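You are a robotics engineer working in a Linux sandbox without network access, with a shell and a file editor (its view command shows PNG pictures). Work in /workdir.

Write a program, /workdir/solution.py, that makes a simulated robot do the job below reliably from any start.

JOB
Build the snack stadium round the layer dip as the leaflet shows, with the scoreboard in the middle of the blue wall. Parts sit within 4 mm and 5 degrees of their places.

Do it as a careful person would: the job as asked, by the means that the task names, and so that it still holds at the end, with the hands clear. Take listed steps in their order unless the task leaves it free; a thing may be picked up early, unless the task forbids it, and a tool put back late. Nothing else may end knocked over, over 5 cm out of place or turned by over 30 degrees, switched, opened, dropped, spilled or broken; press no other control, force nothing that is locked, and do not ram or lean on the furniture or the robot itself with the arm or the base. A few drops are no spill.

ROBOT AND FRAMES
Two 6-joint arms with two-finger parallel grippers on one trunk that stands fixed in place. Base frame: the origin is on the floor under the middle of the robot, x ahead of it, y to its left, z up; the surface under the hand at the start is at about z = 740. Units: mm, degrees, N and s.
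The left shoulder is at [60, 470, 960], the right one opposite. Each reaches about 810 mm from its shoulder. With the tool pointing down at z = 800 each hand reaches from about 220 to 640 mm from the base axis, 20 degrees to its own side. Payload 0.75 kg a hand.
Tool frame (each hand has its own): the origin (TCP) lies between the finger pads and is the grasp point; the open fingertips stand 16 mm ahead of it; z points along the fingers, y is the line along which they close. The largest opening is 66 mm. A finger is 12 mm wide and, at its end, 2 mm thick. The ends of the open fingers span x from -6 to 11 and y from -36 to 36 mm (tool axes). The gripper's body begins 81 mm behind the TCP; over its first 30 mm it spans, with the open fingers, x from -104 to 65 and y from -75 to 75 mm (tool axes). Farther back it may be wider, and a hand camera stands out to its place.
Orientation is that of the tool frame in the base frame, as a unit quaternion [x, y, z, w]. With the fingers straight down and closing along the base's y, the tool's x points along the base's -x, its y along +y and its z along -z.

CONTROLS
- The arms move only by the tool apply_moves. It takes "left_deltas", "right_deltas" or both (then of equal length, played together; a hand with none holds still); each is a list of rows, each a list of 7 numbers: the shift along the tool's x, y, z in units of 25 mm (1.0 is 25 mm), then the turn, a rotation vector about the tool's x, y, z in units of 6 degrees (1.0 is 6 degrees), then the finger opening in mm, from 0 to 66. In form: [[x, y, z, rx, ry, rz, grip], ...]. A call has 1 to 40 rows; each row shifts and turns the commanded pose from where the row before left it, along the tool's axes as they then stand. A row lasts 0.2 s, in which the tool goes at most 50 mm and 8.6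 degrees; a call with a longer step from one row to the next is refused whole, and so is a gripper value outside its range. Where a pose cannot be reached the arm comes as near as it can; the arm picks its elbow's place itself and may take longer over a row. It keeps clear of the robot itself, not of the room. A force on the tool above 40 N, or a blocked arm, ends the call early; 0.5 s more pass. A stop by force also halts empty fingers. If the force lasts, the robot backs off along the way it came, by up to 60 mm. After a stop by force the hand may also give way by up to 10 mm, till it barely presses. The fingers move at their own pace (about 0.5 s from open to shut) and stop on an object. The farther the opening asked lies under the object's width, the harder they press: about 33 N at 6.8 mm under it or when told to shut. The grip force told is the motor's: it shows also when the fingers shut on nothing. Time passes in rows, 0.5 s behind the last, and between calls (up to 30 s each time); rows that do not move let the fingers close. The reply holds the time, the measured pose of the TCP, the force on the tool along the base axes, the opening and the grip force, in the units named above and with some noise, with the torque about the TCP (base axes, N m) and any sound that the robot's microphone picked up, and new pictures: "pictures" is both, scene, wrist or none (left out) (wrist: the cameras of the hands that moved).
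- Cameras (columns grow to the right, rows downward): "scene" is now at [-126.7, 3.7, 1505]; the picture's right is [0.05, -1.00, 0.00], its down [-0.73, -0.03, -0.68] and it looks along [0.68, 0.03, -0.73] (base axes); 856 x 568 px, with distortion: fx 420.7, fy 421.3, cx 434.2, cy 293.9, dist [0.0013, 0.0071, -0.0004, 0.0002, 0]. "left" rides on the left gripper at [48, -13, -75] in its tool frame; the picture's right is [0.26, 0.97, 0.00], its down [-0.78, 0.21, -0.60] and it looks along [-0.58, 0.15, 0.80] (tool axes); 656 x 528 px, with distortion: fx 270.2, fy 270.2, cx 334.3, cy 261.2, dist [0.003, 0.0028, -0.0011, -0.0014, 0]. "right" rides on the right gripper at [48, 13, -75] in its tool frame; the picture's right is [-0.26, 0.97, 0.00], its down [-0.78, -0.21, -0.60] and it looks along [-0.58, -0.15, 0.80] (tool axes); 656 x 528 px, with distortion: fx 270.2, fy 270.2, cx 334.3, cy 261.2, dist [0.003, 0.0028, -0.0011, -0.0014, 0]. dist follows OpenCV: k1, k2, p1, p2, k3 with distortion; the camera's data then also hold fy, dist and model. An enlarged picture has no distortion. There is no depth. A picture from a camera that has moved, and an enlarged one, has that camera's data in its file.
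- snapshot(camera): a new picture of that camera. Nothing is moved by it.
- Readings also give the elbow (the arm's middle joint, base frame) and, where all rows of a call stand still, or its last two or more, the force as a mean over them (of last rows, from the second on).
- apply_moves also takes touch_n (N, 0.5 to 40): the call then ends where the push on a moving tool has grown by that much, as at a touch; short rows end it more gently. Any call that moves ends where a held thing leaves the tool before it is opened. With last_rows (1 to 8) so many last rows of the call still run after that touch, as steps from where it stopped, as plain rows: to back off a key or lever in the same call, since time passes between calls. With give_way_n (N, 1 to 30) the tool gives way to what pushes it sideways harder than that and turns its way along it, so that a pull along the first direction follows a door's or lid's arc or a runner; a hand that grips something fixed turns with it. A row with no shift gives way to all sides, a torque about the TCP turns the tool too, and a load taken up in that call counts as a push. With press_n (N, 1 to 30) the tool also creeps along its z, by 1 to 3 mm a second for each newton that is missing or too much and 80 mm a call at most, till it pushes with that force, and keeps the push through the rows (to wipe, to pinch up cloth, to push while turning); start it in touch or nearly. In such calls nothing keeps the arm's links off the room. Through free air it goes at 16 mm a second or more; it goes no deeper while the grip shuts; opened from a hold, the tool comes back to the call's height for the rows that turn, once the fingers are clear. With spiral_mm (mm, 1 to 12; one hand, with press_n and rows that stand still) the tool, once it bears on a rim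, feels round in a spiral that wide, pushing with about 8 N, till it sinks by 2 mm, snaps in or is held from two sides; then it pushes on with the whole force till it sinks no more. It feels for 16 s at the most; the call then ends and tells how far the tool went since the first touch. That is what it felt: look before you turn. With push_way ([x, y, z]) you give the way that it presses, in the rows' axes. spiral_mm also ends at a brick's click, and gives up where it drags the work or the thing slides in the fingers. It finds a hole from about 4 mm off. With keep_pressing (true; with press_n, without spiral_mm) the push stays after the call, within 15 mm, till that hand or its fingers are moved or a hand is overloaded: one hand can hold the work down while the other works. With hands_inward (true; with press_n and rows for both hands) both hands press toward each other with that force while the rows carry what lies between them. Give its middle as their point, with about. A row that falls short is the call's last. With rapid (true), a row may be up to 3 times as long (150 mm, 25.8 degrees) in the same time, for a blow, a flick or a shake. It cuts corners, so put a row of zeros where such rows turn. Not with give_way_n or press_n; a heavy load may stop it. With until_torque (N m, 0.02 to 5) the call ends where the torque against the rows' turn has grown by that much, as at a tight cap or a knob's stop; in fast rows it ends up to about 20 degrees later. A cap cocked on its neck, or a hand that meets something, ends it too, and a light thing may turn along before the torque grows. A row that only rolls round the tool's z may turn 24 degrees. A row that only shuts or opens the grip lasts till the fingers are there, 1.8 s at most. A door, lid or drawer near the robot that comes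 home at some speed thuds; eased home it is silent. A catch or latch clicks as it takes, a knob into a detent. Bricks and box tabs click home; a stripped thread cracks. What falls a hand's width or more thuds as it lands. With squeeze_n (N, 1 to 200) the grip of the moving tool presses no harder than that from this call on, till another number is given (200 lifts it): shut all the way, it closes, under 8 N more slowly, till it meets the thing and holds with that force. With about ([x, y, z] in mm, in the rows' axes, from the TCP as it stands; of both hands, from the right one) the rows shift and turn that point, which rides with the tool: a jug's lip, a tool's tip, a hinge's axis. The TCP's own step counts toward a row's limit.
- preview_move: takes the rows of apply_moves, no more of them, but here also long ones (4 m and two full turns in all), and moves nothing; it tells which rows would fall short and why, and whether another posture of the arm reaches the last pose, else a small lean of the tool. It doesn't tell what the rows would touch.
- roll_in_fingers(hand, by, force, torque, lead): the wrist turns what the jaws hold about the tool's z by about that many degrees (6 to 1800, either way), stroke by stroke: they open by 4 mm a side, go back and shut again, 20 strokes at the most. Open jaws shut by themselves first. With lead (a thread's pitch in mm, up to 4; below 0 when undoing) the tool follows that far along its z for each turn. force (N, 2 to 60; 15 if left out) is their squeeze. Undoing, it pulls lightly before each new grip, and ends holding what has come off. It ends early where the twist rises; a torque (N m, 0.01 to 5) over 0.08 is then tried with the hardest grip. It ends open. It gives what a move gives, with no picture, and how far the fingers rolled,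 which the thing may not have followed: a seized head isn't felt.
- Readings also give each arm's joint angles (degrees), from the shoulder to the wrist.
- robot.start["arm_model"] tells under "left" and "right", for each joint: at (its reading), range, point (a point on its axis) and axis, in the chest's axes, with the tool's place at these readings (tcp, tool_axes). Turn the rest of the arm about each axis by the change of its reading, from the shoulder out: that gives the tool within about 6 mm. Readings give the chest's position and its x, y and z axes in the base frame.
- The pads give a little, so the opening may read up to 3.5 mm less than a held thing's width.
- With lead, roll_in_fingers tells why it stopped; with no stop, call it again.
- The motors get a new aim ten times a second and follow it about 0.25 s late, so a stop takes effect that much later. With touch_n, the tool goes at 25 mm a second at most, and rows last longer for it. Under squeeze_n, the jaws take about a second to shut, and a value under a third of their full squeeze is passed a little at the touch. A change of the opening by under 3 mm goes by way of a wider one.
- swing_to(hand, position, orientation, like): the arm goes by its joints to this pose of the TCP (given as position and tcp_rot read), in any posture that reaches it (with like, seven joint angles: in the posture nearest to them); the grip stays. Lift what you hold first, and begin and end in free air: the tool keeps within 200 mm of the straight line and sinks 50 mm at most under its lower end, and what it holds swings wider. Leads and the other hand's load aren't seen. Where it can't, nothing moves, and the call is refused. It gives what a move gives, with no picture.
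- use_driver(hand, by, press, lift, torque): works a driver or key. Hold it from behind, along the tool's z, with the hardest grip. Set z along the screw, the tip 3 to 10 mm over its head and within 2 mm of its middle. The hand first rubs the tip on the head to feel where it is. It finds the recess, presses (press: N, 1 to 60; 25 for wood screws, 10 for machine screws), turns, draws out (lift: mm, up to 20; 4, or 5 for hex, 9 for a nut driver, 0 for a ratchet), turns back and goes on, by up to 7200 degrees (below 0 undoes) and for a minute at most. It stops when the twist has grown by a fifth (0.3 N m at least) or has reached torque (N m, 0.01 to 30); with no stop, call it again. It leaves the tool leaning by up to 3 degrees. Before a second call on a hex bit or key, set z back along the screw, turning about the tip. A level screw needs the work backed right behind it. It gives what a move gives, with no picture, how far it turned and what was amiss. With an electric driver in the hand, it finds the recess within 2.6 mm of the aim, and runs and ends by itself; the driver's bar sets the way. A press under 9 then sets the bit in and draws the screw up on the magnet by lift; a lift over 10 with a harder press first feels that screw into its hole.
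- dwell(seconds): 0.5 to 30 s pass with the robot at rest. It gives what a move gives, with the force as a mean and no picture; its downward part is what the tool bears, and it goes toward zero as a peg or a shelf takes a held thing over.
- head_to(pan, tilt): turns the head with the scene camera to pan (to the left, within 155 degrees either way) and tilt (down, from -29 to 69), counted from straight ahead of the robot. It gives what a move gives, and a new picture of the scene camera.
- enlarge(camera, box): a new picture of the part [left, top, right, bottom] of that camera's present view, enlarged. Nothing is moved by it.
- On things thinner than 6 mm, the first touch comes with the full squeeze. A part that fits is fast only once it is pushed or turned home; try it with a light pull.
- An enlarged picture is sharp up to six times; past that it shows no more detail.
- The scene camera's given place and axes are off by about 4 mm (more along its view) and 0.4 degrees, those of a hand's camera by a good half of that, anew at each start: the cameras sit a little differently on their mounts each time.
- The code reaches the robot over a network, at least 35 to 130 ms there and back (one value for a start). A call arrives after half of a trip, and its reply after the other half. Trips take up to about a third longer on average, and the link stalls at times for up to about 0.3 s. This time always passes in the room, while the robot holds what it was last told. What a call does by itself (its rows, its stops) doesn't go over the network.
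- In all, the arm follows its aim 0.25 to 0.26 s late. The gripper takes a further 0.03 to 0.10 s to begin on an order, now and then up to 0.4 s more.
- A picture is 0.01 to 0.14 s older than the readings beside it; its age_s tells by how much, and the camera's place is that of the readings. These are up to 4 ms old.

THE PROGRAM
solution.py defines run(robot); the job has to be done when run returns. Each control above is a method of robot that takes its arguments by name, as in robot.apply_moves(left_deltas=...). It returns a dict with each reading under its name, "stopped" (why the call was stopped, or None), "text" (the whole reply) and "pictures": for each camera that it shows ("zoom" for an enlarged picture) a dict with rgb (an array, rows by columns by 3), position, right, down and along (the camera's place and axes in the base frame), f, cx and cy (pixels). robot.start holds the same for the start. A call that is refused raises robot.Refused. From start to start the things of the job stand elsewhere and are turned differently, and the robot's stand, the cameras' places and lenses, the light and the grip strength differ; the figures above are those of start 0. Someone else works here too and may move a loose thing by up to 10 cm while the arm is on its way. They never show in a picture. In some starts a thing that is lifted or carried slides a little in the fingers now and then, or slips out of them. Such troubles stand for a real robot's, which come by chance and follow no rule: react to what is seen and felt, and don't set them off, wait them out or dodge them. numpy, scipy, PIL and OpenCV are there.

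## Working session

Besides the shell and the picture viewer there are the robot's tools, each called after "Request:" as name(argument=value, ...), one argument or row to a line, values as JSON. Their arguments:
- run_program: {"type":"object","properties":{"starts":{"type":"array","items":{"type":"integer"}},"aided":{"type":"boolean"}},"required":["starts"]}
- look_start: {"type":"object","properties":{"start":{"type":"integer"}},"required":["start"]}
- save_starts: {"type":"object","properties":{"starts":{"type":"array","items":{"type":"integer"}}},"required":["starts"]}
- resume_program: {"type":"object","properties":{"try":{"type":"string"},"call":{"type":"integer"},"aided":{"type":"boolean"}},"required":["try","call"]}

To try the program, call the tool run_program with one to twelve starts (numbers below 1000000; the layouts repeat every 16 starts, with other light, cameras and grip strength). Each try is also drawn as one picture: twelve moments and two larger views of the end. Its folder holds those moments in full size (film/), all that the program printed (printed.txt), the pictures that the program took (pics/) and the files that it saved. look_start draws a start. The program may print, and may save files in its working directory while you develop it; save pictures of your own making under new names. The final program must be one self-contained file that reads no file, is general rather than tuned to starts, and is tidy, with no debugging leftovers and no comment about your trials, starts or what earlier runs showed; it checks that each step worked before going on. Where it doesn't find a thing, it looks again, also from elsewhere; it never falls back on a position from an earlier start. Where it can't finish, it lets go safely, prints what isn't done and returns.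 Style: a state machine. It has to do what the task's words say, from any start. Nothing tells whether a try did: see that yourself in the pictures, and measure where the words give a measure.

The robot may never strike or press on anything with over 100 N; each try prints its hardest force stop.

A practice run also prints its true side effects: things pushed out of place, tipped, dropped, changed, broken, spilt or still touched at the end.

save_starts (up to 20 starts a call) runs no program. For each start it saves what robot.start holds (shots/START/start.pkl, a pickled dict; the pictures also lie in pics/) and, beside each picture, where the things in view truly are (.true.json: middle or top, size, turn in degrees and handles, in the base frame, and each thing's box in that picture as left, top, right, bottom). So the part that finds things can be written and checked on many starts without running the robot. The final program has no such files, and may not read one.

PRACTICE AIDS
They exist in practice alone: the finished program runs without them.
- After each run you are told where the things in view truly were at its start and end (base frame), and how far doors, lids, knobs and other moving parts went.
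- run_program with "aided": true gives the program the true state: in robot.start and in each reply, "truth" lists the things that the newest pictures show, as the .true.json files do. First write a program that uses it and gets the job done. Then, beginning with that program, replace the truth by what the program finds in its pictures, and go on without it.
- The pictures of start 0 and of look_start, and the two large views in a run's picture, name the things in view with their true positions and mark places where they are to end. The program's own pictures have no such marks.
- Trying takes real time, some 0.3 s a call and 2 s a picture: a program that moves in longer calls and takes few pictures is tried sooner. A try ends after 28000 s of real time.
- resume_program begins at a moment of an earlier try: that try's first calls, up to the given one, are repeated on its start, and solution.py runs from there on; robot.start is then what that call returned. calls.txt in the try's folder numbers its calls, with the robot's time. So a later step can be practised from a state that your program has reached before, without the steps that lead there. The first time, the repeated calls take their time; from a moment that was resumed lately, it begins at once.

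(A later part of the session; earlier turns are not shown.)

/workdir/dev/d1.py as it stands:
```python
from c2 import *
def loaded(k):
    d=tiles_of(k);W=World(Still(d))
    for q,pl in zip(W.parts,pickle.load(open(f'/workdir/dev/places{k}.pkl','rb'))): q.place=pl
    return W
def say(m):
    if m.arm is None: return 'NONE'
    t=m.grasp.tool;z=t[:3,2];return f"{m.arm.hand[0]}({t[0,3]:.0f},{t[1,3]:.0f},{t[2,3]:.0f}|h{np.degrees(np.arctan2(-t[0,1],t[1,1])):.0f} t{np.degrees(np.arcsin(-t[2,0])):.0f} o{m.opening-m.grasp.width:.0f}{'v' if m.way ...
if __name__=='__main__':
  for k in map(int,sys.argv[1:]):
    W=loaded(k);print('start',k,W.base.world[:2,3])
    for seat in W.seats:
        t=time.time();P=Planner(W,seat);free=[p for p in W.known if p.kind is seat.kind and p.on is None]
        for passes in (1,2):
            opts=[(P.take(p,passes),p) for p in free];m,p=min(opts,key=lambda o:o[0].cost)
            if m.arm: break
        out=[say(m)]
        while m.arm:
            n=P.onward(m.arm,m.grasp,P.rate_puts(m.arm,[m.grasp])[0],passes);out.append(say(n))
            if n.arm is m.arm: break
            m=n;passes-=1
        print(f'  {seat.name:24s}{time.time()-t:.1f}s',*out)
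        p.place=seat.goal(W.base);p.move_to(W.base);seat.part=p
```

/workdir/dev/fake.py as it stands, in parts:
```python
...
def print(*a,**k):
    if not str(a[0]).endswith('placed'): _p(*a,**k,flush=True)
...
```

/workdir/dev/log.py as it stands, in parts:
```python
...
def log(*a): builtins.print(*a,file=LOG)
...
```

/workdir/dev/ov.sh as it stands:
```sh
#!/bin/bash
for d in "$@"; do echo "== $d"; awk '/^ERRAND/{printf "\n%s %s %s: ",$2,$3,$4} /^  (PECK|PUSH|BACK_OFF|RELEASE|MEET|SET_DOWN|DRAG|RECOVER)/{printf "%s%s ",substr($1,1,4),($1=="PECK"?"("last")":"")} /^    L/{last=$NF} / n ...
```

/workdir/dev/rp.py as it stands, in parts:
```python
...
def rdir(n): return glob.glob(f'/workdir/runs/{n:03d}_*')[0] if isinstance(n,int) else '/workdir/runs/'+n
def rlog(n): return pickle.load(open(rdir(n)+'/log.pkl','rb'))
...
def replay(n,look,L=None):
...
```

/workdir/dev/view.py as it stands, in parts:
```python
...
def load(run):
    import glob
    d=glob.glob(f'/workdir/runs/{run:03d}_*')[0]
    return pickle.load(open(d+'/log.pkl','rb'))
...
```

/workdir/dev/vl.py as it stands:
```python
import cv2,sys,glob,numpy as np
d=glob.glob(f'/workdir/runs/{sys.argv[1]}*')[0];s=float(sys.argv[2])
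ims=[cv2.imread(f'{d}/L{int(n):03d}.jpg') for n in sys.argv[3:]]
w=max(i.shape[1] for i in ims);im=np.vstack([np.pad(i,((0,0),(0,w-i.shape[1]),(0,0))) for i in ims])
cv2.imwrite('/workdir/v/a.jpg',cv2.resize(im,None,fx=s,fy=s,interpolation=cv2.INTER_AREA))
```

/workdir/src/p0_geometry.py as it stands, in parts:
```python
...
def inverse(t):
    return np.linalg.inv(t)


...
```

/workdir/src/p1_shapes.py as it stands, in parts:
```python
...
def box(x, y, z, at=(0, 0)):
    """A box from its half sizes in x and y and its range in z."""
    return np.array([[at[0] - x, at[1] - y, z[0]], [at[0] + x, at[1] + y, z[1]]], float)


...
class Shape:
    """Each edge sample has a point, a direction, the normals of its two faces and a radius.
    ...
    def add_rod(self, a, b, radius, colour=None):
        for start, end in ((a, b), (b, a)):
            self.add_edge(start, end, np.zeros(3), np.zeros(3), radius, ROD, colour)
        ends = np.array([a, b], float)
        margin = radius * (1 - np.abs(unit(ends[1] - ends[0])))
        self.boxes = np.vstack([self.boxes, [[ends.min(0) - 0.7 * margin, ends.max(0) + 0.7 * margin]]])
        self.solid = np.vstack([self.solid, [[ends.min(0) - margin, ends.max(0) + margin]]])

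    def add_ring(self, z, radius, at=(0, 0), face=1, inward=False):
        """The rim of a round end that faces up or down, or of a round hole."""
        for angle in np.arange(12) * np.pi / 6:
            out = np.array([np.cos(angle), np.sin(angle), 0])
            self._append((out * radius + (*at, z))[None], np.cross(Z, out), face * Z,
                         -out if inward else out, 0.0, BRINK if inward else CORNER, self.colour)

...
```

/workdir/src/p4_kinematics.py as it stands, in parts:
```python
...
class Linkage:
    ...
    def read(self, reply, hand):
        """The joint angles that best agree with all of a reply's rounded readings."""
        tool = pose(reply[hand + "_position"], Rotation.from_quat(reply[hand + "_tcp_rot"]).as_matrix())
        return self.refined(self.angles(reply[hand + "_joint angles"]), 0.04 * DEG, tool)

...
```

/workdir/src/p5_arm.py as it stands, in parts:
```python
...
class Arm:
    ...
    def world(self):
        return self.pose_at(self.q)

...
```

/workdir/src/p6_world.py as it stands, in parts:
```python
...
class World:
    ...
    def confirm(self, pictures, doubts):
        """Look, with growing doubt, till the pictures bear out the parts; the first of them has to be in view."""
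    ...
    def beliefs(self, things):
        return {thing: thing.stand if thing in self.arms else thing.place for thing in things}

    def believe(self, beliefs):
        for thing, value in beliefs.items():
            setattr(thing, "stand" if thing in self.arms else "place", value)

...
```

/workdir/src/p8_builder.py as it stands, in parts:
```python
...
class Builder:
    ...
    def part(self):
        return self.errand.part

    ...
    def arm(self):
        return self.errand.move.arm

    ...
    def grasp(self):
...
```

View /workdir/v/a.jpg

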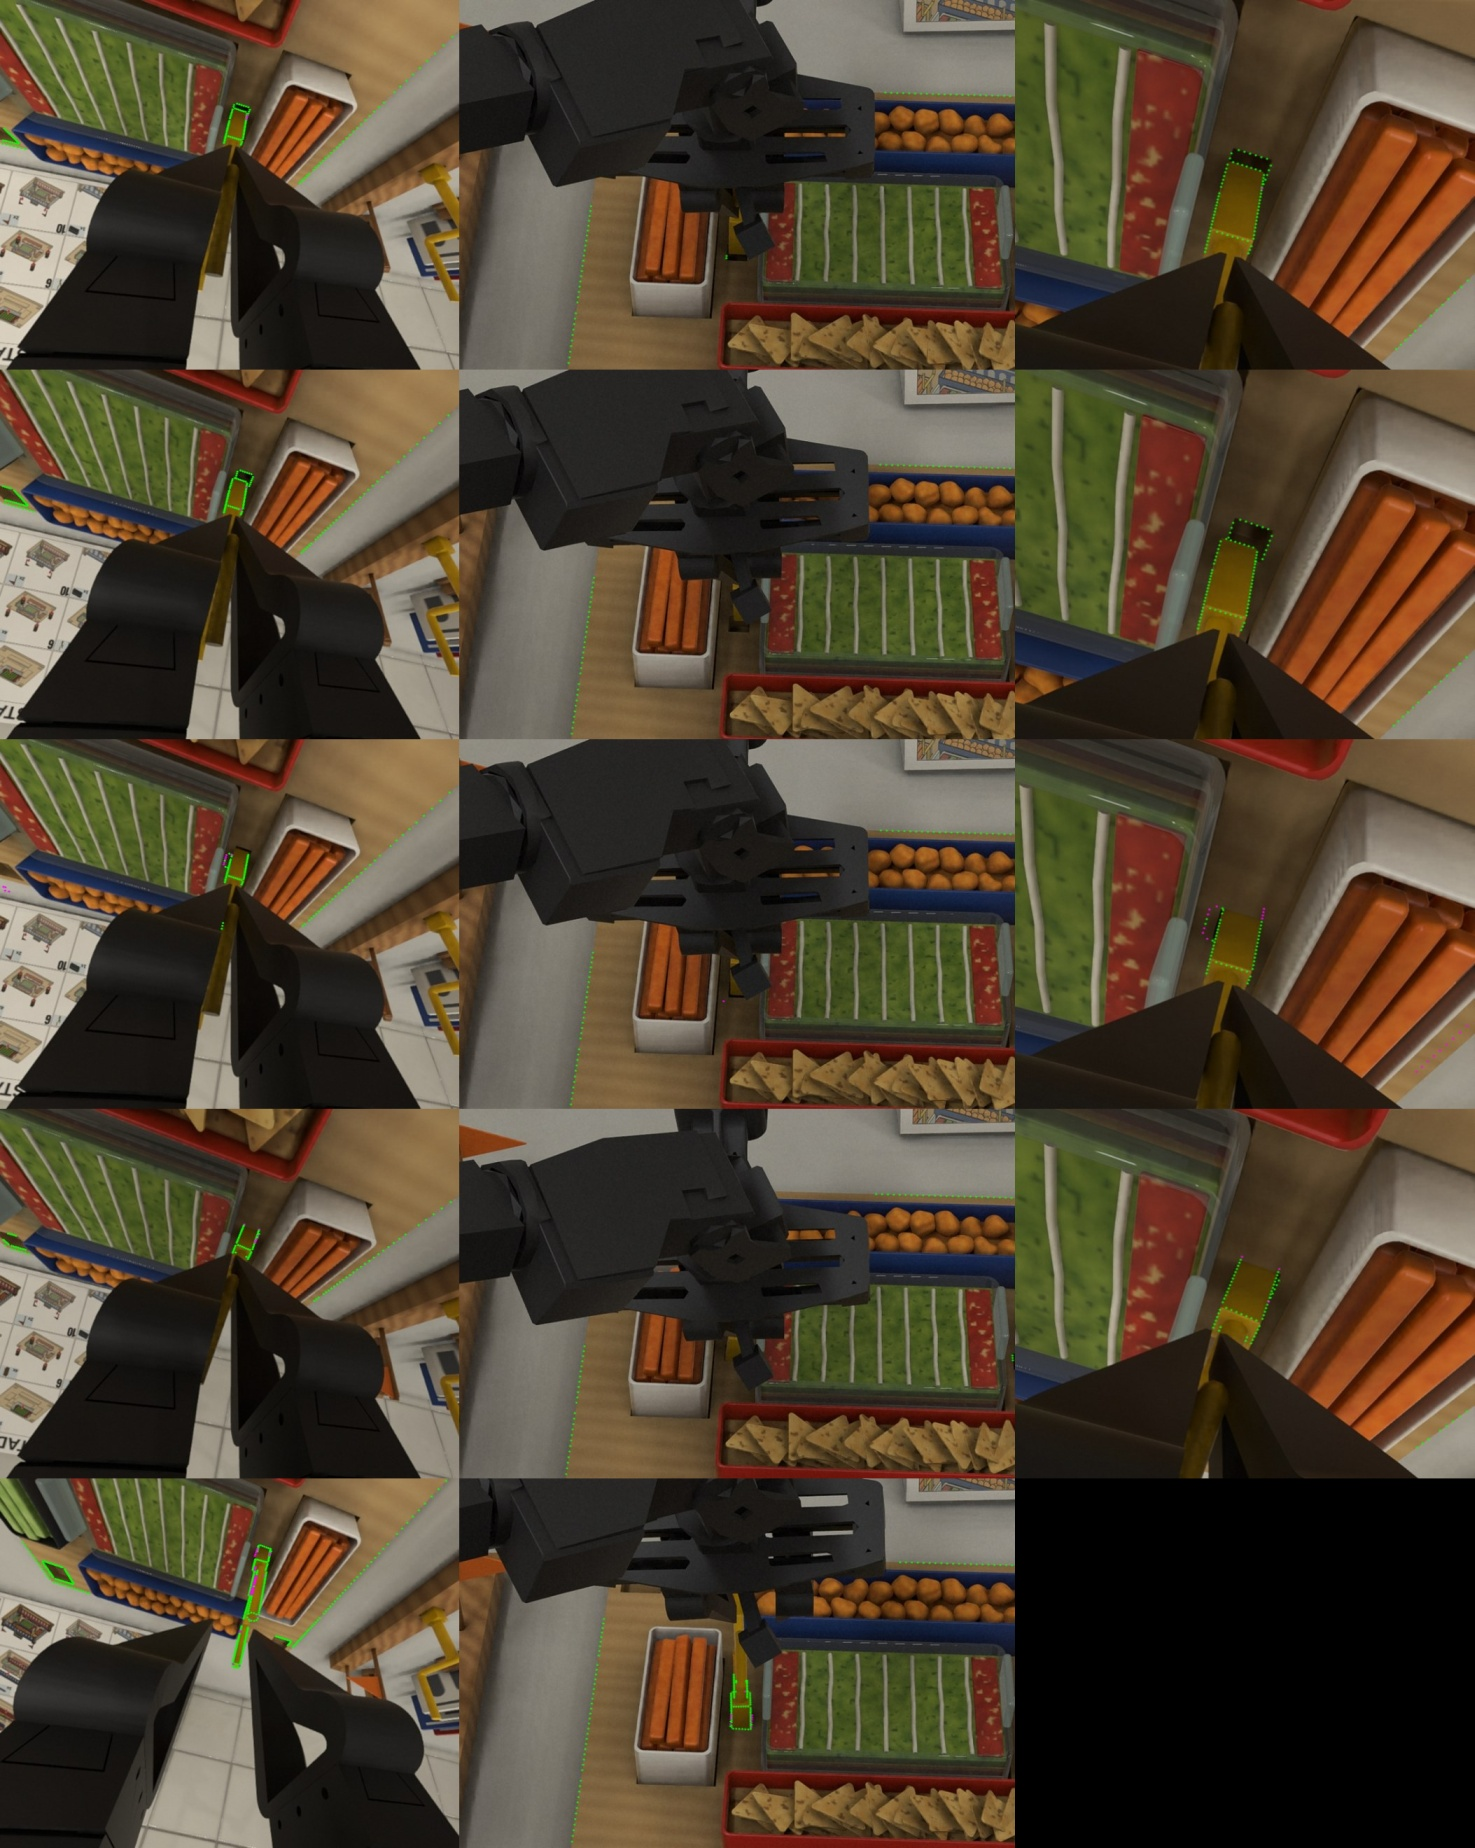

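```bash
cd /workdir; grep -E "L21[5-8] " runs/021_start25/log.txt | sed -E 's/ +/ /g; s/^( L[0-9]+).*ERR/\1 ERR/'; grep -E "L23[01] " runs/021_start18/log.txt | sed -E 's/ +/ /g; s/^( L[0-9]+).*ERR/\1 ERR/'; python3 dev/vl.py 021_start25 0.8 217 218; for s in 16 17 18 19 21 23 24 25 26 27 28; do dev/ov.sh 021_start$s; done | grep PECK | awk '{k=$1" "$2; sub(/->.*/,"",k); sub(/\[.*/,"",k); n=gsub(/PECK/,"PECK"); d=gsub(/\./,"."); N[k]+=n; S[k]+=gsub(/RELE/,"RELE"); D[k]+=d-n} END{for(k in N) print k,"pecks",N[k],"released",S[k],"shakes",D[k]}' | sort; for s in 16 17 18 19 21 23 24 25 26 27 28; do grep -E "route|PECK|RELEASE c" runs/021_start$s/log.txt >/dev/null; awk '/^ERRAND/{g=($2=="goal")} g&&/route/{r=$2 $3 $4} g&&/^  PECK/{n++} g&&/^  (RELEASE|RECOVER)/{printf "%s:%d%s  ",r,n,substr($1,3,1); n=0}' runs/021_start$s/log.txt; echo; done
```

```text
 L215 ERR[-3.8 -1.4 14.6 -0.2 0.3 0.4] h-51.7 a15.43
 L216 ERR[-4.6 0.1 5.5 -0.7 -1.6 0.1] h-58.4 a17.75
 L217 ERR[-4.8 -0.1 1.1 -0.1 -1.2 -0.5] h-63.5 a19.25
 L218 ERR[ 0.1 -0.8 0.7 -0.2 -0. -0.4] 
 L230 ERR[ 1. 0.1 2.9 0.9 -0.4 -0.1] h-63.2 a22.18
 L231 ERR[ 0.2 -0.1 3.6 0.5 -0.7 -0.3] 
black tray pecks 11 released 10 shakes 47
blue tray pecks 11 released 10 shakes 48
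blue wall pecks 12 released 8 shakes 28
corner post pecks 44 released 38 shakes 454
dip dish pecks 10 released 10 shakes 39
goal post pecks 65 released 21 shakes 392
pennant pecks 10 released 9 shakes 82
red tray pecks 10 released 10 shakes 26
red wall pecks 8 released 8 shakes 64
scoreboard pecks 16 released 8 shakes 81
white tray pecks 16 released 10 shakes 119
white wall pecks 22 released 15 shakes 86

l(0,-25,82|h90t20o16v)2.7:2L  l(0,-25,82|h90t30o10z)3.8:1L  
l(0,-25,82|h90t20o16v)2.4:4L  l(0,-25,82|h90t20o16v)2.4:0C  l(0,25,82|h90t30o16v)2.5:1L  r(0,25,82|h-90t60o16v)3.5:2L  
l(0,-25,82|h90t20o16v)2.5:1L  r(0,25,82|h-90t60o16v)3.2:1L  
l(0,-25,82|h90t20o16v)2.4:1L  l(0,-25,82|h90t20o16v)2.4:0C  r(0,25,82|h-90t60o16v)3.3:6L  
l(0,25,82|h-90t20o16v)2.4:1L  r(0,-25,82|h90t20o16v)2.4:2L  
l(0,-25,82|h90t20o16v)2.5:1L  r(0,-25,82|h90t60o16v)3.5:7C  r(0,-25,82|h90t60o16v)9.5:4L  
l(0,-25,82|h90t20o16z)2.5:7L  r(0,25,82|h-90t20o16v)2.4:2L  
l(0,25,82|h-90t20o16v)2.3:4L  r(0,-25,82|h90t60o16v)3.5:7C  r(0,-27,81|h91t62o16v)11.4:2L  
l(0,-25,82|h90t20o16v)2.5:3L  r(0,-25,82|h90t20o16v)2.5:1L  
l(0,25,82|h-90t20o16v)2.5:1L  r(0,-25,82|h90t30o16v)2.7:4L  
```

View /workdir/v/a.jpg

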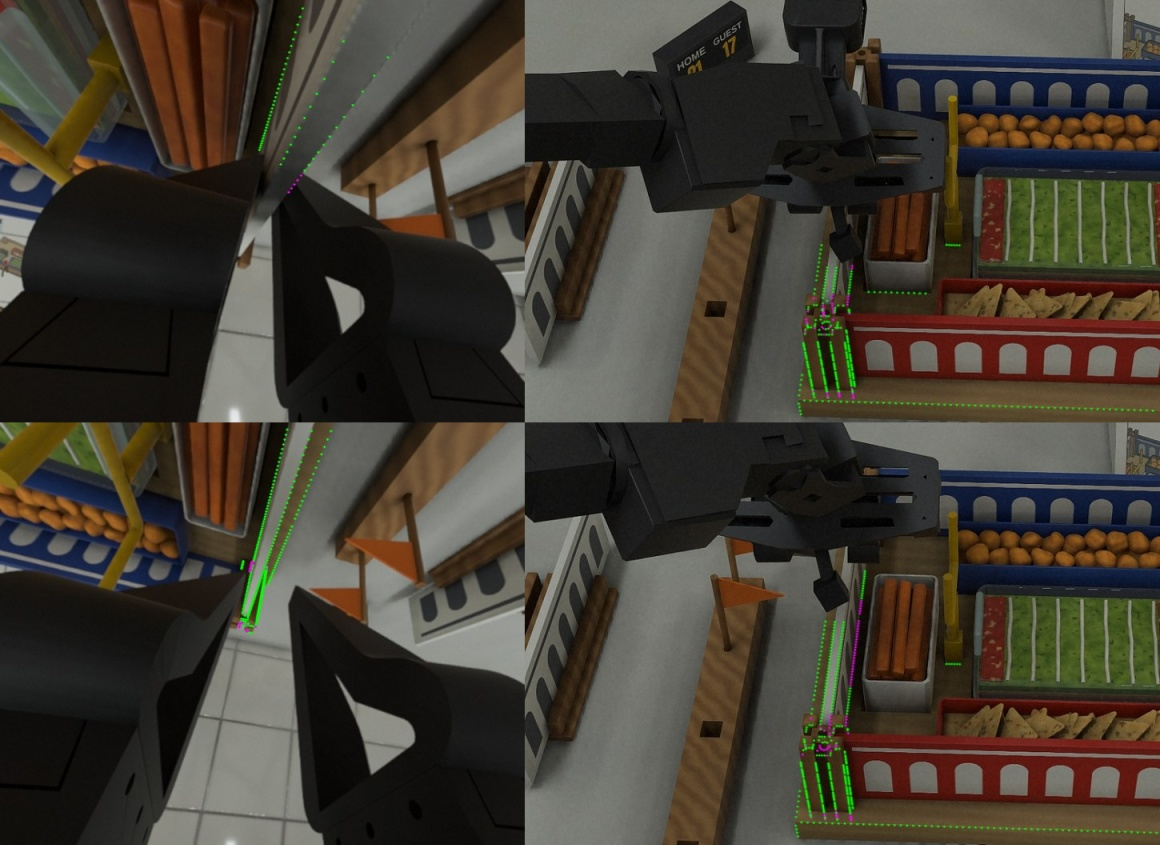

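```bash
cd /workdir; awk '/ERRAND goal post\[451/,/right goal post: placed/' runs/021_start24/log.txt | grep -v " n0 S" | awk '/^    L/{l=$0} /^  PECK/{print l; p=1; next} p&&/ n2 /{print} p&&/^    L/{print; p=0}' | sed -E 's/\| base ([^ ]*).*ERR/\1 ERR/; s/ +/ /g' | cut -c1-170
```

```text
 L87 x1 0.3s goal post 0.78x140/0.00x0/0.84x140 [ 0. -0.1 0.3 0. 0.3 -0.1] 0.83x22/1.00x50/0.85x23 ERR[-2.5 1.9 20.3 0.5 -0.1 0.1] h8.3 a0.43
 r n2 miss [ 0.9 2.4 7.5 0.6 -0.9 0.3] F [-5.2, -6.8, 10.7] h1.8 a0.66
 L88 x1 0.4s goal post 0.87x113/0.00x0/0.85x113 [-0.1 -0.4 1.2 1.5 0.4 0.6] 0.86x19/1.00x54/0.85x19 ERR[-0.7 1.8 13.4 0.1 -1.3 -1. ] h1.6 a2.26
 L91 x1 0.6s goal post 0.80x138/0.00x0/0.88x139 [ 0. -0. 0. -0. 0. -0.] 0.97x17/1.00x48/0.91x17 ERR[-3.8 2.7 23.3 0.5 0.9 0. ] h11.5 a0.30
 r n2 miss [ 0.9 2.9 7.5 0.5 -0.7 0.3] F [-5.5, -7.1, 12.4] h1.5 a1.77
 L92 x1 0.6s goal post 0.86x112/0.00x0/0.86x112 [-0.4 -1.1 1.6 1.9 0. 0.2] 0.80x19/1.00x55/0.78x19 ERR[-0.7 2. 13.4 0.2 -1.2 -1.4] h1.5 a2.73
 L94 x1 0.6s goal post 0.77x138/0.99x5/0.86x138 [-0. -0.1 0.2 0. -0.1 -0.1] 0.94x19/1.00x49/0.91x18 ERR[-1.9 1.6 17.2 0.8 0.7 -0.1] h5.4 a0.64
 r n2 miss [ 0.8 2.7 8.3 0.6 -0.9 0.3] F [-4.4, -5.8, 11.1] h2.5 a1.35
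 L95 x1 0.4s goal post 0.82x123/1.00x5/0.87x124 [-0.2 0.3 0.6 0.2 -0.1 0.3] 0.98x17/1.00x51/0.93x16 ERR[-2. 1.8 14.2 1.3 0.2 -0. ] h2.4 a1.96
 L97 x1 0.8s goal post 0.81x138/0.33x3/0.87x138 [ 0.1 -0.1 0.1 -0.1 0.4 -0.1] 0.97x21/1.00x49/0.80x24 ERR[-2.3 2.4 21.3 1.1 0.5 0.3] h9.5 a0.52
 r n2 miss [ 0.7 2.4 7.9 0.6 -0.9 0.2] F [-3.0, -2.8, 9.2] h2.1 a0.73
 L98 x1 0.3s goal post 0.86x111/0.00x0/0.84x112 [-0.2 -0.2 0.7 0.9 0. 0.3] 0.85x18/1.00x52/0.87x17 ERR[-0.2 1.6 13.8 1.1 -0.7 -0.4] h2.0 a1.82
 L100 x1 0.5s goal post 0.83x135/0.99x4/0.88x135 [-0. 0. 0. -0.1 -0.2 -0. ] 0.85x25/1.00x49/0.80x25 ERR[-3.4 2.1 19.7 1.5 0.9 0.2] h7.9 a0.64
 r n2 miss [ 0.5 2.7 7.9 0.6 -0.7 0.4] F [-4.4, -5.1, 11.6] h1.9 a1.34
 L101 x1 0.3s goal post 0.87x111/0.00x0/0.86x112 [-1.4 -1.6 3.7 1.5 -2.3 -0.5] 0.94x20/1.00x52/0.84x19 ERR[-0.6 4.8 13.3 3.7 -1.2 -0.4] h1.8 a6.68
 L103 x1 0.4s goal post 0.84x124/0.98x12/0.88x124 [-0. 0.1 -0.2 -0.1 -0.1 0. ] 0.64x35/1.00x48/0.98x35 ERR[-4.4 3.7 26. 1. 0.7 0.2] h14.2 a0.37
 r n2 miss [ 0.7 3.1 7.6 0.6 -1.1 0.5] F [-3.6, -2.6, 11.7] h1.8 a1.89
 L104 x1 0.7s goal post 0.90x111/0.00x0/0.86x111 [ 0.2 -0.9 0.8 1.7 0.9 0.4] 0.97x17/1.00x53/0.95x17 ERR[-1. 2.7 13.6 0.1 -1.3 -1. ] h1.8 a2.29
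 L108 x1 0.3s goal post 0.82x133/0.22x9/0.87x133 [ 0.2 0. -0.1 0. 0.3 0.1] 0.99x20/1.00x49/0.94x19 ERR[-2.6 0.8 19.3 0.3 1.1 0. ] h7.5 a0.25
 r n2 miss [ 1.1 5.1 7.5 0.5 -1. 0.6] F [-6.7, -6.7, 12.9] h1.8 a5.02
 L109 x1 0.3s goal post 0.89x111/0.00x0/0.87x111 [-0.6 -3.2 1.7 2.6 -0.1 -1.1] 0.93x16/0.92x53/0.94x16 ERR[-1. 2.4 13.4 0.7 -2.2 -1. ] h1.7 a4.45
 L113 x1 0.3s goal post 0.85x114/0.93x43/0.91x115 [ 0.1 0. -0.1 0. 0.1 0. ] 0.63x34/1.00x49/0.96x34 ERR[-1.8 1.4 18. -0. 1.1 -0.7] h6.1 a0.32
 r n2 miss [ 1.8 3.5 8. 0.5 -1. 0.7] F [-5.4, -7.4, 10.6] h2.2 a2.20
 L114 x1 0.2s goal post 0.88x110/0.91x44/0.91x111 [-0. 0.1 0.1 0.2 0. 0.2] 0.98x17/1.00x49/0.96x17 ERR[-2.5 2.2 14.1 0.1 0.4 -0.2] h2.1 a2.57
 L116 x1 0.1s goal post 0.92x110/0.93x43/0.93x111 [ 0.1 -0. 0. 0.2 0.6 0.1] 0.65x45/1.00x49/0.95x45 ERR[-3.1 2. 22.3 -0.2 0.7 -0.1] h10.4 a0.47
 r n2 miss [ 1.3 3.3 7.8 0.6 -0.9 0.5] F [-6.0, -6.8, 12.6] h2.0 a2.20
 L117 x1 0.3s goal post 0.89x109/0.97x39/0.92x109 [-0.1 -1.1 -0.1 0.5 0.1 -0.6] 0.69x19/1.00x49/0.89x19 ERR[-1.1 0.9 14.2 -0.4 -1.1 0.3] h2.3 a0.61
 L119 x1 0.2s goal post 0.92x110/0.92x44/0.93x111 [ 0.1 0. -0.1 -0.1 0.1 -0.1] 0.96x56/0.98x49/0.93x57 ERR[-3.5 4. 25.5 0.5 0.1 0.1] h13.5 a0.21
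 r n2 miss [ 0.1 4.7 7.7 0.3 -1. 1.1] F [-5.7, -3.7, 12.7] h2.0 a4.44
 L120 x1 0.4s goal post 0.91x109/0.89x42/0.90x109 [-0.5 -2.8 0.5 1.3 0.2 -1.4] 0.99x17/1.00x48/1.00x17 ERR[ 0. 1.9 14.4 0.3 -3.5 0.9] h2.8 a0.76
 L124 x1 0.6s goal post 0.93x109/0.88x91/0.93x109 [ 0. 0. -0. -0. 0.1 -0. ] 0.94x65/1.00x50/0.94x61 ERR[-4.8 2.4 25.1 1.6 0.7 0.3] h13.3 a0.55
 r n2 miss [-0.5 0.1 -2. 0. 0.1 0. ] F [-1.3, -2.6, 4.0] h-8.4 a0.96
 L125 x1 0.2s goal post 0.90x87/0.93x46/0.87x87 [-1.6 0.4 4. 0.5 -2. 0.6] 0.64x21/0.95x55/0.75x18 ERR[-0.5 0.9 3.8 2.2 -1. -0.5] h-7.9 a5.47
```

```bash
cd /workdir; for s in 16 17 18 19 21 23 24 25 26 27 28; do awk '/^ERRAND/{k=$2} /^  PECK/{p=1;next} p&&/ n2 /{m=$(NF-1)} p&&/^    L/{l=$(NF-1)} /^  BACK_OFF/&&p{print k,m,l} /^  [A-Z]/{p=0}' runs/021_start$s/log.txt; done | sed 's/\[.*//; s/ h/ /g' | sort | awk '{a[$1]=a[$1]" "$2"/"$3} END{for(k in a) print k,a[k]}'; grep -n "def goal_shape" -A22 src/p2*.py; grep -n "^FLOOR\|^BASE_TOP\|^GOAL_AT\|FLOOR =" src/p2*.py;  grep -n "def base_shape" -A16 src/p2*.py; python3 - <<'E'
import json,glob
j=json.load(open(glob.glob('/workdir/shots/0/pics/*scene.true.json')[0]))
for t in (j if isinstance(j,list) else j.get('things',j)):
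    if any(w in str(t.get('name')) for w in ('goal','base','holder','post')): print({k:v for k,v in t.items() if k!='box'})
E
```

```text
scoreboard  / / / / / / / /
pennant  /
corner  0.0/-1.0 0.1/-0.8 0.3/0.4 1.4/1.9 12.3/11.4 3.1/2.3
white  -0.7/-0.9 -2.9/0.3 -3.5/-0.8 -3.7/1.6 -4.5/1.6 -5.3/-1.0 -7.9/-0.4 -9.4/0.4 2.7/2.6 5.5/8.1
goal  1.1/2.1 1.3/1.4 1.3/2.4 1.4/1.4 1.4/2.0 1.4/2.4 1.5/1.5 1.5/1.5 1.5/1.6 1.6/2.2 1.6/2.4 1.6/2.7 1.7/1.6 1.7/1.8 1.7/2.4 1.8/1.6 1.8/1.6 1.8/1.7 1.8/1.8 1.9/1.8 1.9/2.1 1.9/2.4 1.9/2.7 2.0/2.3 2.0/2.8 2.1/2.0 2.1/2.8 2.2/1.9 2.2/2.1 2.2/2.4 2.3/2.2 2.3/2.2 2.3/2.2 2.3/2.8 2.4/1.8 2.4/2.3 2.4/2.7 2.5/2.4 2.5/2.7 2.5/2.9 2.5/3.2 2.7/2.6 2.8/3.2 3.1/2.9
black  1.8/1.7
blue  -0.5/-0.9 -10.0/2.3
69:def goal_shape():
70-    shape = Shape("yellow", [box(5.9, 5.9, (0, 32))], step=1.5)
71-    shape.add_rod((0, 0, 32), (0, 0, 75), 4.0)
72-    shape.add_rod((0, -25, 77.7), (0, 25, 77.7), 3.0)
73-    for s in (-1, 1):
74-        shape.add_rod((0, s * 28.2, 81), (0, s * 28.2, 124.7), 3.0)
75-        shape.add_ring(124.7, 3.0, at=(0, s * 28.2))
76-    return shape
77-
78-
79-def post_shape():
80-    corners = list(itertools.product((-8.45, 8.45), repeat=2))
81-    shape = Shape("walnut", [box(13, 13, (0, 12)), box(7, 7, (12, 79))] + [box(4.55, 4.55, (12, 81), at) for at in corners],
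82-                  step=1.5, keep=lambda points, axis: (axis == 2) | (points[:, 2] < 80))
83-    for x, y in corners:
84-        for axis, s in itertools.product((X, Y), (-1, 1)):
85-            middle, run = (x, y, 84) + s * 3.3 * axis, 3.3 * (X + Y - axis)
86-            shape.add_edge(middle - run, middle + run, Z, s * axis, kind=HORIZON)
87-    shape.add_ring(79, 2.9, inward=True)
88-    shape.solid = np.array([box(13, 13, (0, 84))])
89-    return shape
90-
91-
17:BASE_TOP = 21.0
18:FLOOR = 9.0
20:GOAL_AT = 90.0
25:def base_shape():
26-    hollows = [(76, 46, 0, 0)]
27-    for s in (-1, 1):
28-        hollows += [(96, 24, 0, s * SIDE_TRAY_AT), (24, 51, s * END_TRAY_AT, 0),
29-                    (6.6, 6.6, s * GOAL_AT, 0)]
30-        hollows += [(13.6, 13.6, s * POST_AT[0], t * POST_AT[1]) for t in (-1, 1)]
31-    shape = Shape("bamboo", [box(185, 142, (0, BASE_TOP))],
32-                  [box(x, y, (FLOOR, 30), at) for x, y, *at in hollows],
33-                  step=4.0, keep=lambda points, axis: (np.abs(points[:, :2]) > (184, 141)).any(1)
34-                  & (points[:, 2] > 1))
35-    for x, y, u, v in hollows:
36-        shape.step = 2.0 if x < 20 else 4.0
37-        shape.add_outline([(u - x, v - y, BASE_TOP), (u - x, v + y, BASE_TOP),
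38-                           (u + x, v + y, BASE_TOP), (u + x, v - y, BASE_TOP)], Z, kind=BRINK)
39-    return shape
40-
41-
{'name': 'stadium base', 'centre': [480.0, -55.0, 750.0], 'size': [370.0, 284.0, 21.0], 'yaw': -90.0, 'tilt': 0, 'foot_top_z': [740.0, 761.0]}
{'name': 'corner post', 'centre': [298.0, -31.0, 782.0], 'size': [26.0, 26.0, 84.0], 'yaw': 171.0, 'tilt': 0, 'foot_top_z': [740.0, 824.0]}
{'name': 'corner post', 'centre': [767.0, 245.0, 782.0], 'size': [26.0, 26.0, 84.0], 'yaw': 46.0, 'tilt': 0, 'foot_top_z': [740.0, 824.0]}
{'name': 'corner post', 'centre': [697.0, 204.0, 782.0], 'size': [26.0, 26.0, 84.0], 'yaw': 99.0, 'tilt': 0, 'foot_top_z': [740.0, 824.0]}
{'name': 'corner post', 'centre': [316.0, 243.0, 782.0], 'size': [26.0, 26.0, 84.0], 'yaw': 163.0, 'tilt': 0, 'foot_top_z': [740.0, 824.0]}
{'name': 'goal post', 'centre': [320.0, 177.0, 808.0], 'size': [12.0, 62.0, 125.0], 'yaw': -88.0, 'tilt': 0, 'foot_top_z': [745.0, 870.0]}
```

```bash
cd /workdir/dev; export OMP_NUM_THREADS=1; cat > t.py <<'E'
from rp import *
import re,lib
def mk(half,top):
    def goal_shape():
        shape = Shape("yellow", [box(half, half, (0, top))], step=1.5)
        shape.add_rod((0, 0, top), (0, 0, 75), 4.0)
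        shape.add_rod((0, -25, 77.7), (0, 25, 77.7), 3.0)
        for s in (-1, 1):
            shape.add_rod((0, s * 28.2, 81), (0, s * 28.2, 124.7), 3.0)
            shape.add_ring(124.7, 3.0, at=(0, s * 28.2))
        return shape
    return goal_shape()
for s in (17,18,19,24,25,26,28):
    d=f'021_start{s}';txt=open(rdir(d)+'/log.txt').read();L=rlog(d)
    ns=[int(m.group(1)) for m in re.finditer(r'L(\d+) x\d \S+ goal post[^\n]*\n  PECK',txt)]
    for n in ns[:1]+ns[-1:]:
        B,P,D=replay(d,n,L);W=B.world;part=next(iter(D));arm=part.on;b=W.beliefs(D);an=part.anchor;out=[]
        g=part.grasp.tool;z=lambda pl:(inverse(W.base.world)@arm.world@pl)[:3,3]
        nom=inverse(g)
        for half,top in ((5.9,32),(6.0,32),(6.1,32),(5.9,30),(5.9,34)):
            W.believe(b);part.anchor=an;part.shape=mk(half,top)
            try: W.confirm(P,D);out.append(str((z(part.place)-z(an)).round(1))+'%.2f'%np.mean([x.agreement for x in W.sights if x.shape is part.shape and x.count>20]))
            except Setback: out.append('fail')
        print(s,n,arm.hand[0],'t%.0f'%np.degrees(np.arcsin(-g[2,0])),'anchor-nom',(z(an)-z(nom)).round(1),*out)
E
timeout 550 python3 t.py; grep -h "^==" o1 o2
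```

```text
17 83 l t20 anchor-nom [-0.1 -3.2  1.4] [-1.5 -1.2  1.8]0.84 [-1.5 -0.7  1.3]0.81 [-1.6 -0.2  0.7]0.80 [-1.3 -2.5  3.6]0.81 [-1.6 -0.   0.3]0.86
17 95 l t30 anchor-nom [-0.  -4.3  4. ] [-1.2 -0.1 -0.1]0.83 [-1.1  0.2 -0.4]0.84 [-1.1  0.6 -0.8]0.82 [-1.  -1.9  1.9]0.81 [-1.5  1.6 -2.1]0.85
18 86 l t20 anchor-nom [ 0.  -4.5  3.4] [0.3 1.2 1.7]0.96 [0.2 1.7 1.1]0.97 [0.1 2.3 0.5]0.98 [ 0.4 -0.2  3.5]0.94 [0.1 2.4 0.1]0.95
18 120 r t60 anchor-nom [ 0.  -3.8  1.1] [ 0.  -0.3  0.3]0.83 [0.  0.2 0.1]0.83 [ 0.1  0.6 -0.1]0.82 [0.3 2.2 2.1]0.74 [ 0.5  3.6 -2.2]0.83
19 67 l t20 anchor-nom [ 0.  -4.1  2.9] [ 0.1 -0.3  1. ]0.95 [0.1 0.1 0.5]0.95 [ 0.   0.7 -0.2]0.95 [ 0.3 -1.5  2.5]0.94 [ 0.1 -0.2  0.9]0.90
19 81 r t60 anchor-nom [-0.  -0.4  0.2] [-0.8 -2.2  1.2]0.92 [-0.7 -1.6  0.8]0.91 [-0.7 -1.1  0.7]0.90 [-0.5 -0.4 -0.1]0.82 [-0.5  1.1 -1. ]0.92
24 74 l t20 anchor-nom [ 0.  -1.5  3.3] [ 0.7 -0.2  0.6]0.95 [0.7 0.3 0.1]0.96 [ 0.7  0.7 -0.3]0.97 [ 0.9 -1.4  2.1]0.94 [ 0.7  0.4 -0.1]0.92
24 124 r t60 anchor-nom [0.1 4.9 2.3] [6.3 0.  0.8]0.87 [6.3 0.6 0.4]0.87 [6.4 1.1 0.2]0.87 [ 6.3 -0.2  0.8]0.81 [ 6.2 -0.7 -1.3]0.83
25 72 l t20 anchor-nom [-0.  -2.3  2.3] [-1.2 -0.3  0.8]0.95 [-1.3  0.3  0.2]0.96 [-1.3  0.7 -0.4]0.96 [-1.1 -1.2  2.1]0.95 [-1.3  0.8 -0.6]0.94
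25 108 r t20 anchor-nom [-0.   0.5 -0.3] [1.2 0.2 1.9]0.94 [1.3 0.7 1.4]0.96 [1.4 1.3 0.6]0.85 [ 1.1 -0.9  3.4]0.92 [1.3 1.  0.7]0.85
26 77 l t20 anchor-nom [-0.  -2.1  1.3] [ 0.3 -0.5  0.9]0.91 [0.2 0.1 0.2]0.93 [ 0.2  0.6 -0.4]0.93 [ 0.4 -1.9  2.7]0.90 [ 0.2  0.8 -0.8]0.91
26 134 r t60 anchor-nom [ 0.1 -4.   1. ] [ 8.8  0.4 -0.8]0.80 [ 9.   2.4 -2.2]0.80 [ 9.1  3.9 -3.2]0.80 [ 8.9  1.8 -1.8]0.78 [ 9.   2.7 -3.1]0.80
28 92 l t20 anchor-nom [ 0.  -6.1  1.5] [-1.5 -0.9  1.3]0.95 [-1.6 -0.3  0.6]0.96 [-1.6  0.3 -0.1]0.96 [-1.3 -2.3  3.3]0.94 [-1.7  0.4 -0.3]0.95
28 120 r t30 anchor-nom [ 0.1 -4.2  1.1] [ 6.8 -1.4  0.3]0.92 [ 6.8 -0.8 -0.2]0.92 [ 6.9 -0.3 -0.7]0.92 [ 6.6 -3.5  2.6]0.90 [ 6.9 -0.3 -0.9]0.88
== 4 seats 18 sim 928 calls 393 pics 427 cpu 130
== 11 seats 18 sim 941 calls 395 pics 428 cpu 74
== 6 seats 18 sim 818 calls 350 pics 391 cpu 79
== 14 seats 18 sim 914 calls 373 pics 411 cpu 109
== 15 seats 3 sim 381 calls 165 pics 138 cpu 30
== 5 seats 18 sim 910 calls 389 pics 428 cpu 69
== 7 seats 18 sim 901 calls 376 pics 413 cpu 110
```

```bash
cd /workdir/dev; export OMP_NUM_THREADS=1; sed -n '/^start 15/,/^== 15/p' o2 | cut -c1-230; grep -c "!!" o1 o2; grep -h -o "!! [a-zA-Z]* [A-Z_]* [a-z]* [a-z ]* hand [-0-9.]* cargo [-0-9.]*" o1 o2 | sort | uniq -c | sort -k1nr | head -30
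```

```text
start 15
    72 corner post[347. 165.]->aside [6s] l(0,0,36|h-0 t-0 o16v)0.0  [1s] l(0,0,36|h-0 t-0 o16v)2.0 (array([325., 150.]), 0) 
    99 base[524.  -5.]->drag[-39.  -9.  -4.] [0s] l(60,-125,31|h180 t-40 o16v)0.6  
   124 corner post[354. 273.]->aside [2s] l(0,0,46|h-90 t-0 o16v)0.0  [1s] l(0,0,46|h-90 t-0 o16v)1.9 (array([400., 650.]), 30) 
   152 corner post[325. 150.]->aside [3s] l(0,0,36|h-0 t-0 o16v)0.0  [2s] l(0,0,36|h-0 t-0 o16v)1.7 (array([460., 325.]), 90) 
   183 holder[517. 237.]->drag[-43.   1.   0.] [1s] l(125,0,25|h180 t40 o16v)0.9  
   206 corner post[713. 132.]->aside [1s] l(0,0,74|h-0 t60 o16z)3.5  [1s] l(0,0,74|h-0 t60 o16v)1.7 (array([475., 625.]), 135) 
   239 scoreboard[722. 277.]->aside [1s] l(31,3,49|h-140 t35 o16v)13.7 pinch [0s] l(31,-0,49|h180 t35 o16v)15.0 (array([340., 650.]), -90) 
   274 dip dish[ 402. -326.]->dip dish [1s] r(-72,0,57|h-90 t-0 o16v)0.7  [0s] r(-72,0,57|h-90 t-0 o16v)0.5  
   310 blue tray[ 583. -326.]->blue tray [1s] r(-45,0,43|h-0 t30 o10v)11.5  [0s] r(-45,0,43|h-0 t30 o4v)5.3     !! near RELEASE right dip dish hand -0.1 cargo 9.0

   343 red tray[ 516. -334.]->red tray [2s] r(0,0,39|h-0 t10 o16z)4.7  [0s] r(0,0,39|h-0 t10 o4v)4.0  CHOOSE: no white tray can be brought to its place
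CHOOSE: no white tray can be brought to its place

== 15 seats 3 sim 381 calls 165 pics 138 cpu 30
o1:6
o2:6
      3 !! near RELEASE right dip dish hand -0.1 cargo 9.0
      2 !! near ALIGN left dip dish hand 25.0 cargo -1.3
      2 !! near ALIGN left dip dish hand 25.0 cargo 0.7
      1 !! near ALIGN left black tray hand 25.0 cargo -0.4
      1 !! near ALIGN left black tray hand 25.0 cargo -0.6
      1 !! near ALIGN left black tray hand 25.0 cargo -3.5
      1 !! near ALIGN left dip dish hand 25.0 cargo -2.7
      1 !! near ALIGN left dip dish hand 25.0 cargo 0.4
```

```bash
cd /workdir; sed -n 105,297p src/p3_vision.py
```

```text
    tint = np.log(pixels[:, ::2] / pixels[:, 1:2])
    centre = np.array([0.04, -0.08])
    for reach in (0.25, 0.12, 0.06):
        near = np.linalg.norm(tint - centre, axis=1) < reach
        if near.sum() < 50:
            break
        centre = np.median(tint[near], 0)
    return np.exp([centre[0], 0, centre[1]]) * np.median(pixels[near if near.any() else ~near, 1])


def likeness(colours, paint):
    """How much balanced colours look like paints (rows of the palette), from 0 to 1."""
    logs = np.log(colours + 8.0)
    red = (logs[..., 0] - logs[..., 1] - paint[..., 0]) / paint[..., 2]
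    blue = (logs[..., 2] - logs[..., 1] - paint[..., 1]) / paint[..., 3]
    light = colours.max(-1) / 170
    beyond = np.maximum(paint[..., 4] / np.maximum(light, 1e-3), light / paint[..., 5])
    beyond = np.maximum(beyond - 1, 0) / 0.2
    return np.exp(-0.5 * ((red ** 2 + blue ** 2) / 2 + beyond ** 2))


def blocked(eye, points, solids):
    """Whether the line from the eye to each point passes through one of (boxes, pose)."""
    result = np.zeros(len(points), bool)
    for boxes, place in solids:
        into = inverse(place)
        origin = carry(into, eye)
        rays = carry(into, points) - origin
        rays = np.where(np.abs(rays) < 1e-9, 1e-9, rays)
        outer = np.array([[boxes[:, 0].min(0), boxes[:, 1].max(0)]])
        near = np.flatnonzero(~result & pierced(origin, rays, outer))
        if len(near):
            result[near] = pierced(origin, rays[near], boxes)
    return result


def pierced(origin, rays, boxes):
    low = (boxes[:, 0] + 0.15 - origin) / rays[:, None]
    high = (boxes[:, 1] - 0.15 - origin) / rays[:, None]
    enter, leave = np.minimum(low, high).max(2), np.maximum(low, high).min(2)
    end = 1 - 1.0 / np.linalg.norm(rays, axis=1)[:, None]
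    return ((enter < leave) & (leave > 0) & (enter < end)).any(1)


class Sight:
    """One shape, at the pose of a frame, as one picture should show it."""

    def __init__(self, picture, shape, frame, covers=(), weight=1.0, most=260):
        self.picture, self.shape, self.frame, self.covers = picture, shape, frame, covers
        self.weight, self.most = weight, most
        self.count = 0
        self.agreement = 0.0

    def lay_out(self, solids):
        """Pick the samples that are in view, with their pixels and outward normals."""
        shape, picture, place = self.shape, self.picture, self.frame.world
        camera = picture.camera.world
        towards = unit(carry(inverse(place), camera[:3, 3]) - shape.point)
        facing = np.array([(shape.first * towards).sum(1), (shape.second * towards).sum(1)])
        corner = shape.kind <= HORIZON
        crease = corner & (facing > 0.06).all(0)
        seen = np.where(corner, crease | (facing[0] * facing[1] < 0), (shape.kind == ROD) | (facing[0] > 0.1))
        seen &= ~(crease & ((shape.radius > 1.6) | (shape.kind == HORIZON)))
        out = unit(np.cross(shape.along, towards))
        lead = np.where((corner & ~crease)[:, None], shape.first + shape.second, shape.second)
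        out *= np.where((out * lead).sum(1) < 0, -1, 1)[:, None]
        bulge = np.where(crease[:, None], (shape.first + shape.second) * 0.7071, out)
        points = carry(place, shape.point + bulge * shape.radius[:, None])
        local = carry(inverse(camera), points)
        pixels = picture.project(local)
        seen &= (local[:, 2] > 25) & picture.shows(pixels, local[:, 2]) & (np.abs((shape.along * towards).sum(1)) < 0.985)
        index = np.flatnonzero(seen)
        index = index[~blocked(camera[:3, 3], points[index], [*solids, *self.covers, *picture.covers, (shape.boxes, place)])]
        if len(index) > self.most:
            index = index[np.linspace(0, len(index) - 1, self.most).astype(int)]
        self.index, self.count = index, len(index)
        self.points, self.pixels, self.crease = points[index], pixels[index], crease[index]
        self.depth = local[index, 2:]
        steps = [(picture.project(local[index] + 0.1 * camera[axis, :3]) - self.pixels) / 0.1
                 for axis in range(3)]
        motion = np.stack(steps, -1)
        tangent = np.einsum("nij,nj->ni", motion, shape.along[index] @ place[:3, :3].T)
        self.reach = np.clip(np.linalg.norm(tangent, axis=1) * 1.2, 1.0, 4.0)
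        self.tangent = unit(tangent)
        normal = self.tangent[:, ::-1] * (1, -1)
        outward = np.einsum("nij,nj->ni", motion, out[index] @ place[:3, :3].T)
        self.normal = normal * np.where((normal * outward).sum(1) < 0, -1, 1)[:, None]
        self.gradient = np.einsum("ni,nij->nj", self.normal, motion)
        self.blur = np.hypot(1, SHAPE_DOUBT * np.linalg.norm(self.gradient, axis=1))[:, None]

    def jacobian(self, frames):
        """How the samples move along their normals with the free values of the frames."""
        blocks = []
        for frame in frames:
            sign = (frame in self.frame.chain) - (frame in self.picture.camera.chain)
            axes = np.eye(3) if frame.parent is None else frame.parent.world[:3, :3]
            moment = np.cross(self.points - frame.world[:3, 3], self.gradient)
            blocks.append(sign * np.hstack([self.gradient @ axes, moment @ axes]) @ frame.freedom)
        return np.hstack(blocks) if blocks else np.zeros((self.count, 0))

    def find_edges(self, width, most=4):
        """The likeliest edges along each sample's normal: their offsets and merits."""
        picture = self.picture
        steps = np.arange(-width - 4, width + 5)
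        line = self.pixels[:, None] + steps[:, None] * self.normal[:, None]
        aside = (self.tangent * self.reach[:, None])[:, None]
        profile = sum(picture.sample(line + k * aside) for k in np.linspace(-1, 1, 5)) / 5
        slope = np.linalg.norm(profile[:, 2:] - profile[:, :-2], axis=2)
        before, here, after = slope[:, 2:-4], slope[:, 3:-3], slope[:, 4:-2]
        peak = (here > before) & (here >= after)
        offset = steps[4:-4] + 0.5 * (before - after) / np.minimum(before + after - 2 * here, -1e-6)
        inner, outer = profile[:, 2:-6], profile[:, 6:-2]
        contrast = here / (np.maximum(inner.max(2), outer.max(2)) + 40)
        merit = peak * contrast ** 2 / (contrast ** 2 + 0.05 ** 2) * picture.shows(line[:, 4:-4], self.depth, 1)
        paint = PALETTE[self.shape.paint[self.index]][:, None]
        within, beyond = likeness(inner, paint), likeness(outer, paint)
        brink = (self.shape.kind[self.index] == BRINK)[:, None]
        darker = outer.sum(2) < inner.sum(2)
        merit *= within * np.where(self.crease[:, None], 0.7 * beyond,
                                   np.where(brink, darker, 1 - 0.4 * beyond))
        best = np.argsort(-merit * (1 - 0.2 * np.abs(steps[4:-4]) / width), axis=1)[:, :most]
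        return np.take_along_axis(offset, best, 1), np.take_along_axis(merit, best, 1)


def fit(sights, solids=(), search=True, rounds=3):
    """Move the free frames until the sights agree with their pictures.

    Solids are (shape, frame) pairs that may hide an edge."""
    frames = [f for s in sights for f in s.frame.chain + s.picture.camera.chain if len(f.value)]
    frames = list(dict.fromkeys(frames))
    ends = np.cumsum([len(f.value) for f in frames])
    for turn in range(rounds):
        wide = search and turn == 0
        for sight in sights:
            sight.lay_out([(s.boxes, f.world) for s, f in solids if f is not sight.frame])
        live = [s for s in sights if s.count]
        if not live or not frames:
            break
        jacobian = np.vstack([s.jacobian(frames) for s in live])
        width = np.percentile(np.linalg.norm(jacobian, axis=1), 80) * 3 if wide else 4
        width = int(np.clip(width, 4, 70))
        found = [s.find_edges(width, 6 if width > 12 else 3) for s in live]
        offsets, merits = (np.vstack(part) for part in zip(*found))
        weights = np.concatenate([np.full(s.count, s.weight) for s in live])
        value = np.concatenate([f.value for f in frames])
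        blur = np.vstack([s.blur for s in live])
        offsets, jacobian = (offsets + (jacobian @ value)[:, None]) / blur, jacobian / blur
        if width > 5:
            value = best_guess(jacobian, offsets, merits * weights[:, None], width)
        value, covariance, support = polish(jacobian, offsets, merits, weights, value)
        for frame, end in zip(frames, ends):
            own = slice(end - len(frame.value), end)
            frame.value = value[own]
            frame.covariance = frame.freedom @ covariance[own, own] @ frame.freedom.T
        for sight, share in zip(live, np.split(support, np.cumsum([s.count for s in live])[:-1])):
            sight.support, sight.agreement = share, share.mean()


def best_guess(jacobian, offsets, merits, width, count=160):
    """Let guesses from all over the prior slide onto edges, and return the best."""
    every = max(1, len(jacobian) // 220)
    jacobian, offsets, merits = (a[::every].astype(np.float32) for a in (jacobian, offsets, merits))
    size = jacobian.shape[1]
    guesses = np.random.default_rng(0).normal(size=(count, size)).astype(np.float32) * 1.2
    guesses[:count // 4] *= 0.4
    guesses[0] = 0
    outer = (jacobian[:, :, None] * jacobian[:, None]).reshape(len(jacobian), -1)
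    for stage, sigma in enumerate(np.geomspace(max(width / 6, 2.0), 1.2, 9).tolist()):
        miss = offsets - (guesses @ jacobian.T)[..., None]
        share = merits * np.exp(-0.5 * (miss / sigma) ** 2)
        score = share.max(2).sum(1) - 0.5 * (guesses ** 2).sum(1)
        if stage in (4, 6):
            kept = np.argsort(-score)[:len(guesses) // 2]
            guesses, miss, share, score = guesses[kept], miss[kept], share[kept], score[kept]
        share /= (share.sum(2, keepdims=True) + 0.15) * sigma ** 2 * 4
        normal = (share.sum(2) @ outer).reshape(-1, size, size) + np.eye(size, dtype=np.float32)
        pull = (share * miss).sum(2) @ jacobian - guesses
        guesses = guesses + np.linalg.solve(normal, pull[..., None])[..., 0]
    return guesses[np.argmax(score)].astype(float)


def polish(jacobian, offsets, merits, weights, value):
    """Robust least squares on the nearest edges: values, their covariance, each sample's support."""
    for sigma in (1.8, 1.4, 1.1, 0.9, 0.8, 0.7):
        miss = offsets - (jacobian @ value)[:, None]
        share = merits * np.exp(-0.5 * (miss / sigma) ** 2)
        share *= weights[:, None] / (share.sum(1, keepdims=True) + 0.15)
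        normal = (jacobian.T * share.sum(1)) @ jacobian + np.eye(len(value))
        value = value + np.linalg.solve(normal, (share * miss).sum(1) @ jacobian - value)
    support = (np.minimum(merits * 4, 1) * np.exp(-0.5 * (miss / 1.2) ** 2)).max(1)
    return value, np.linalg.inv(normal), support
```

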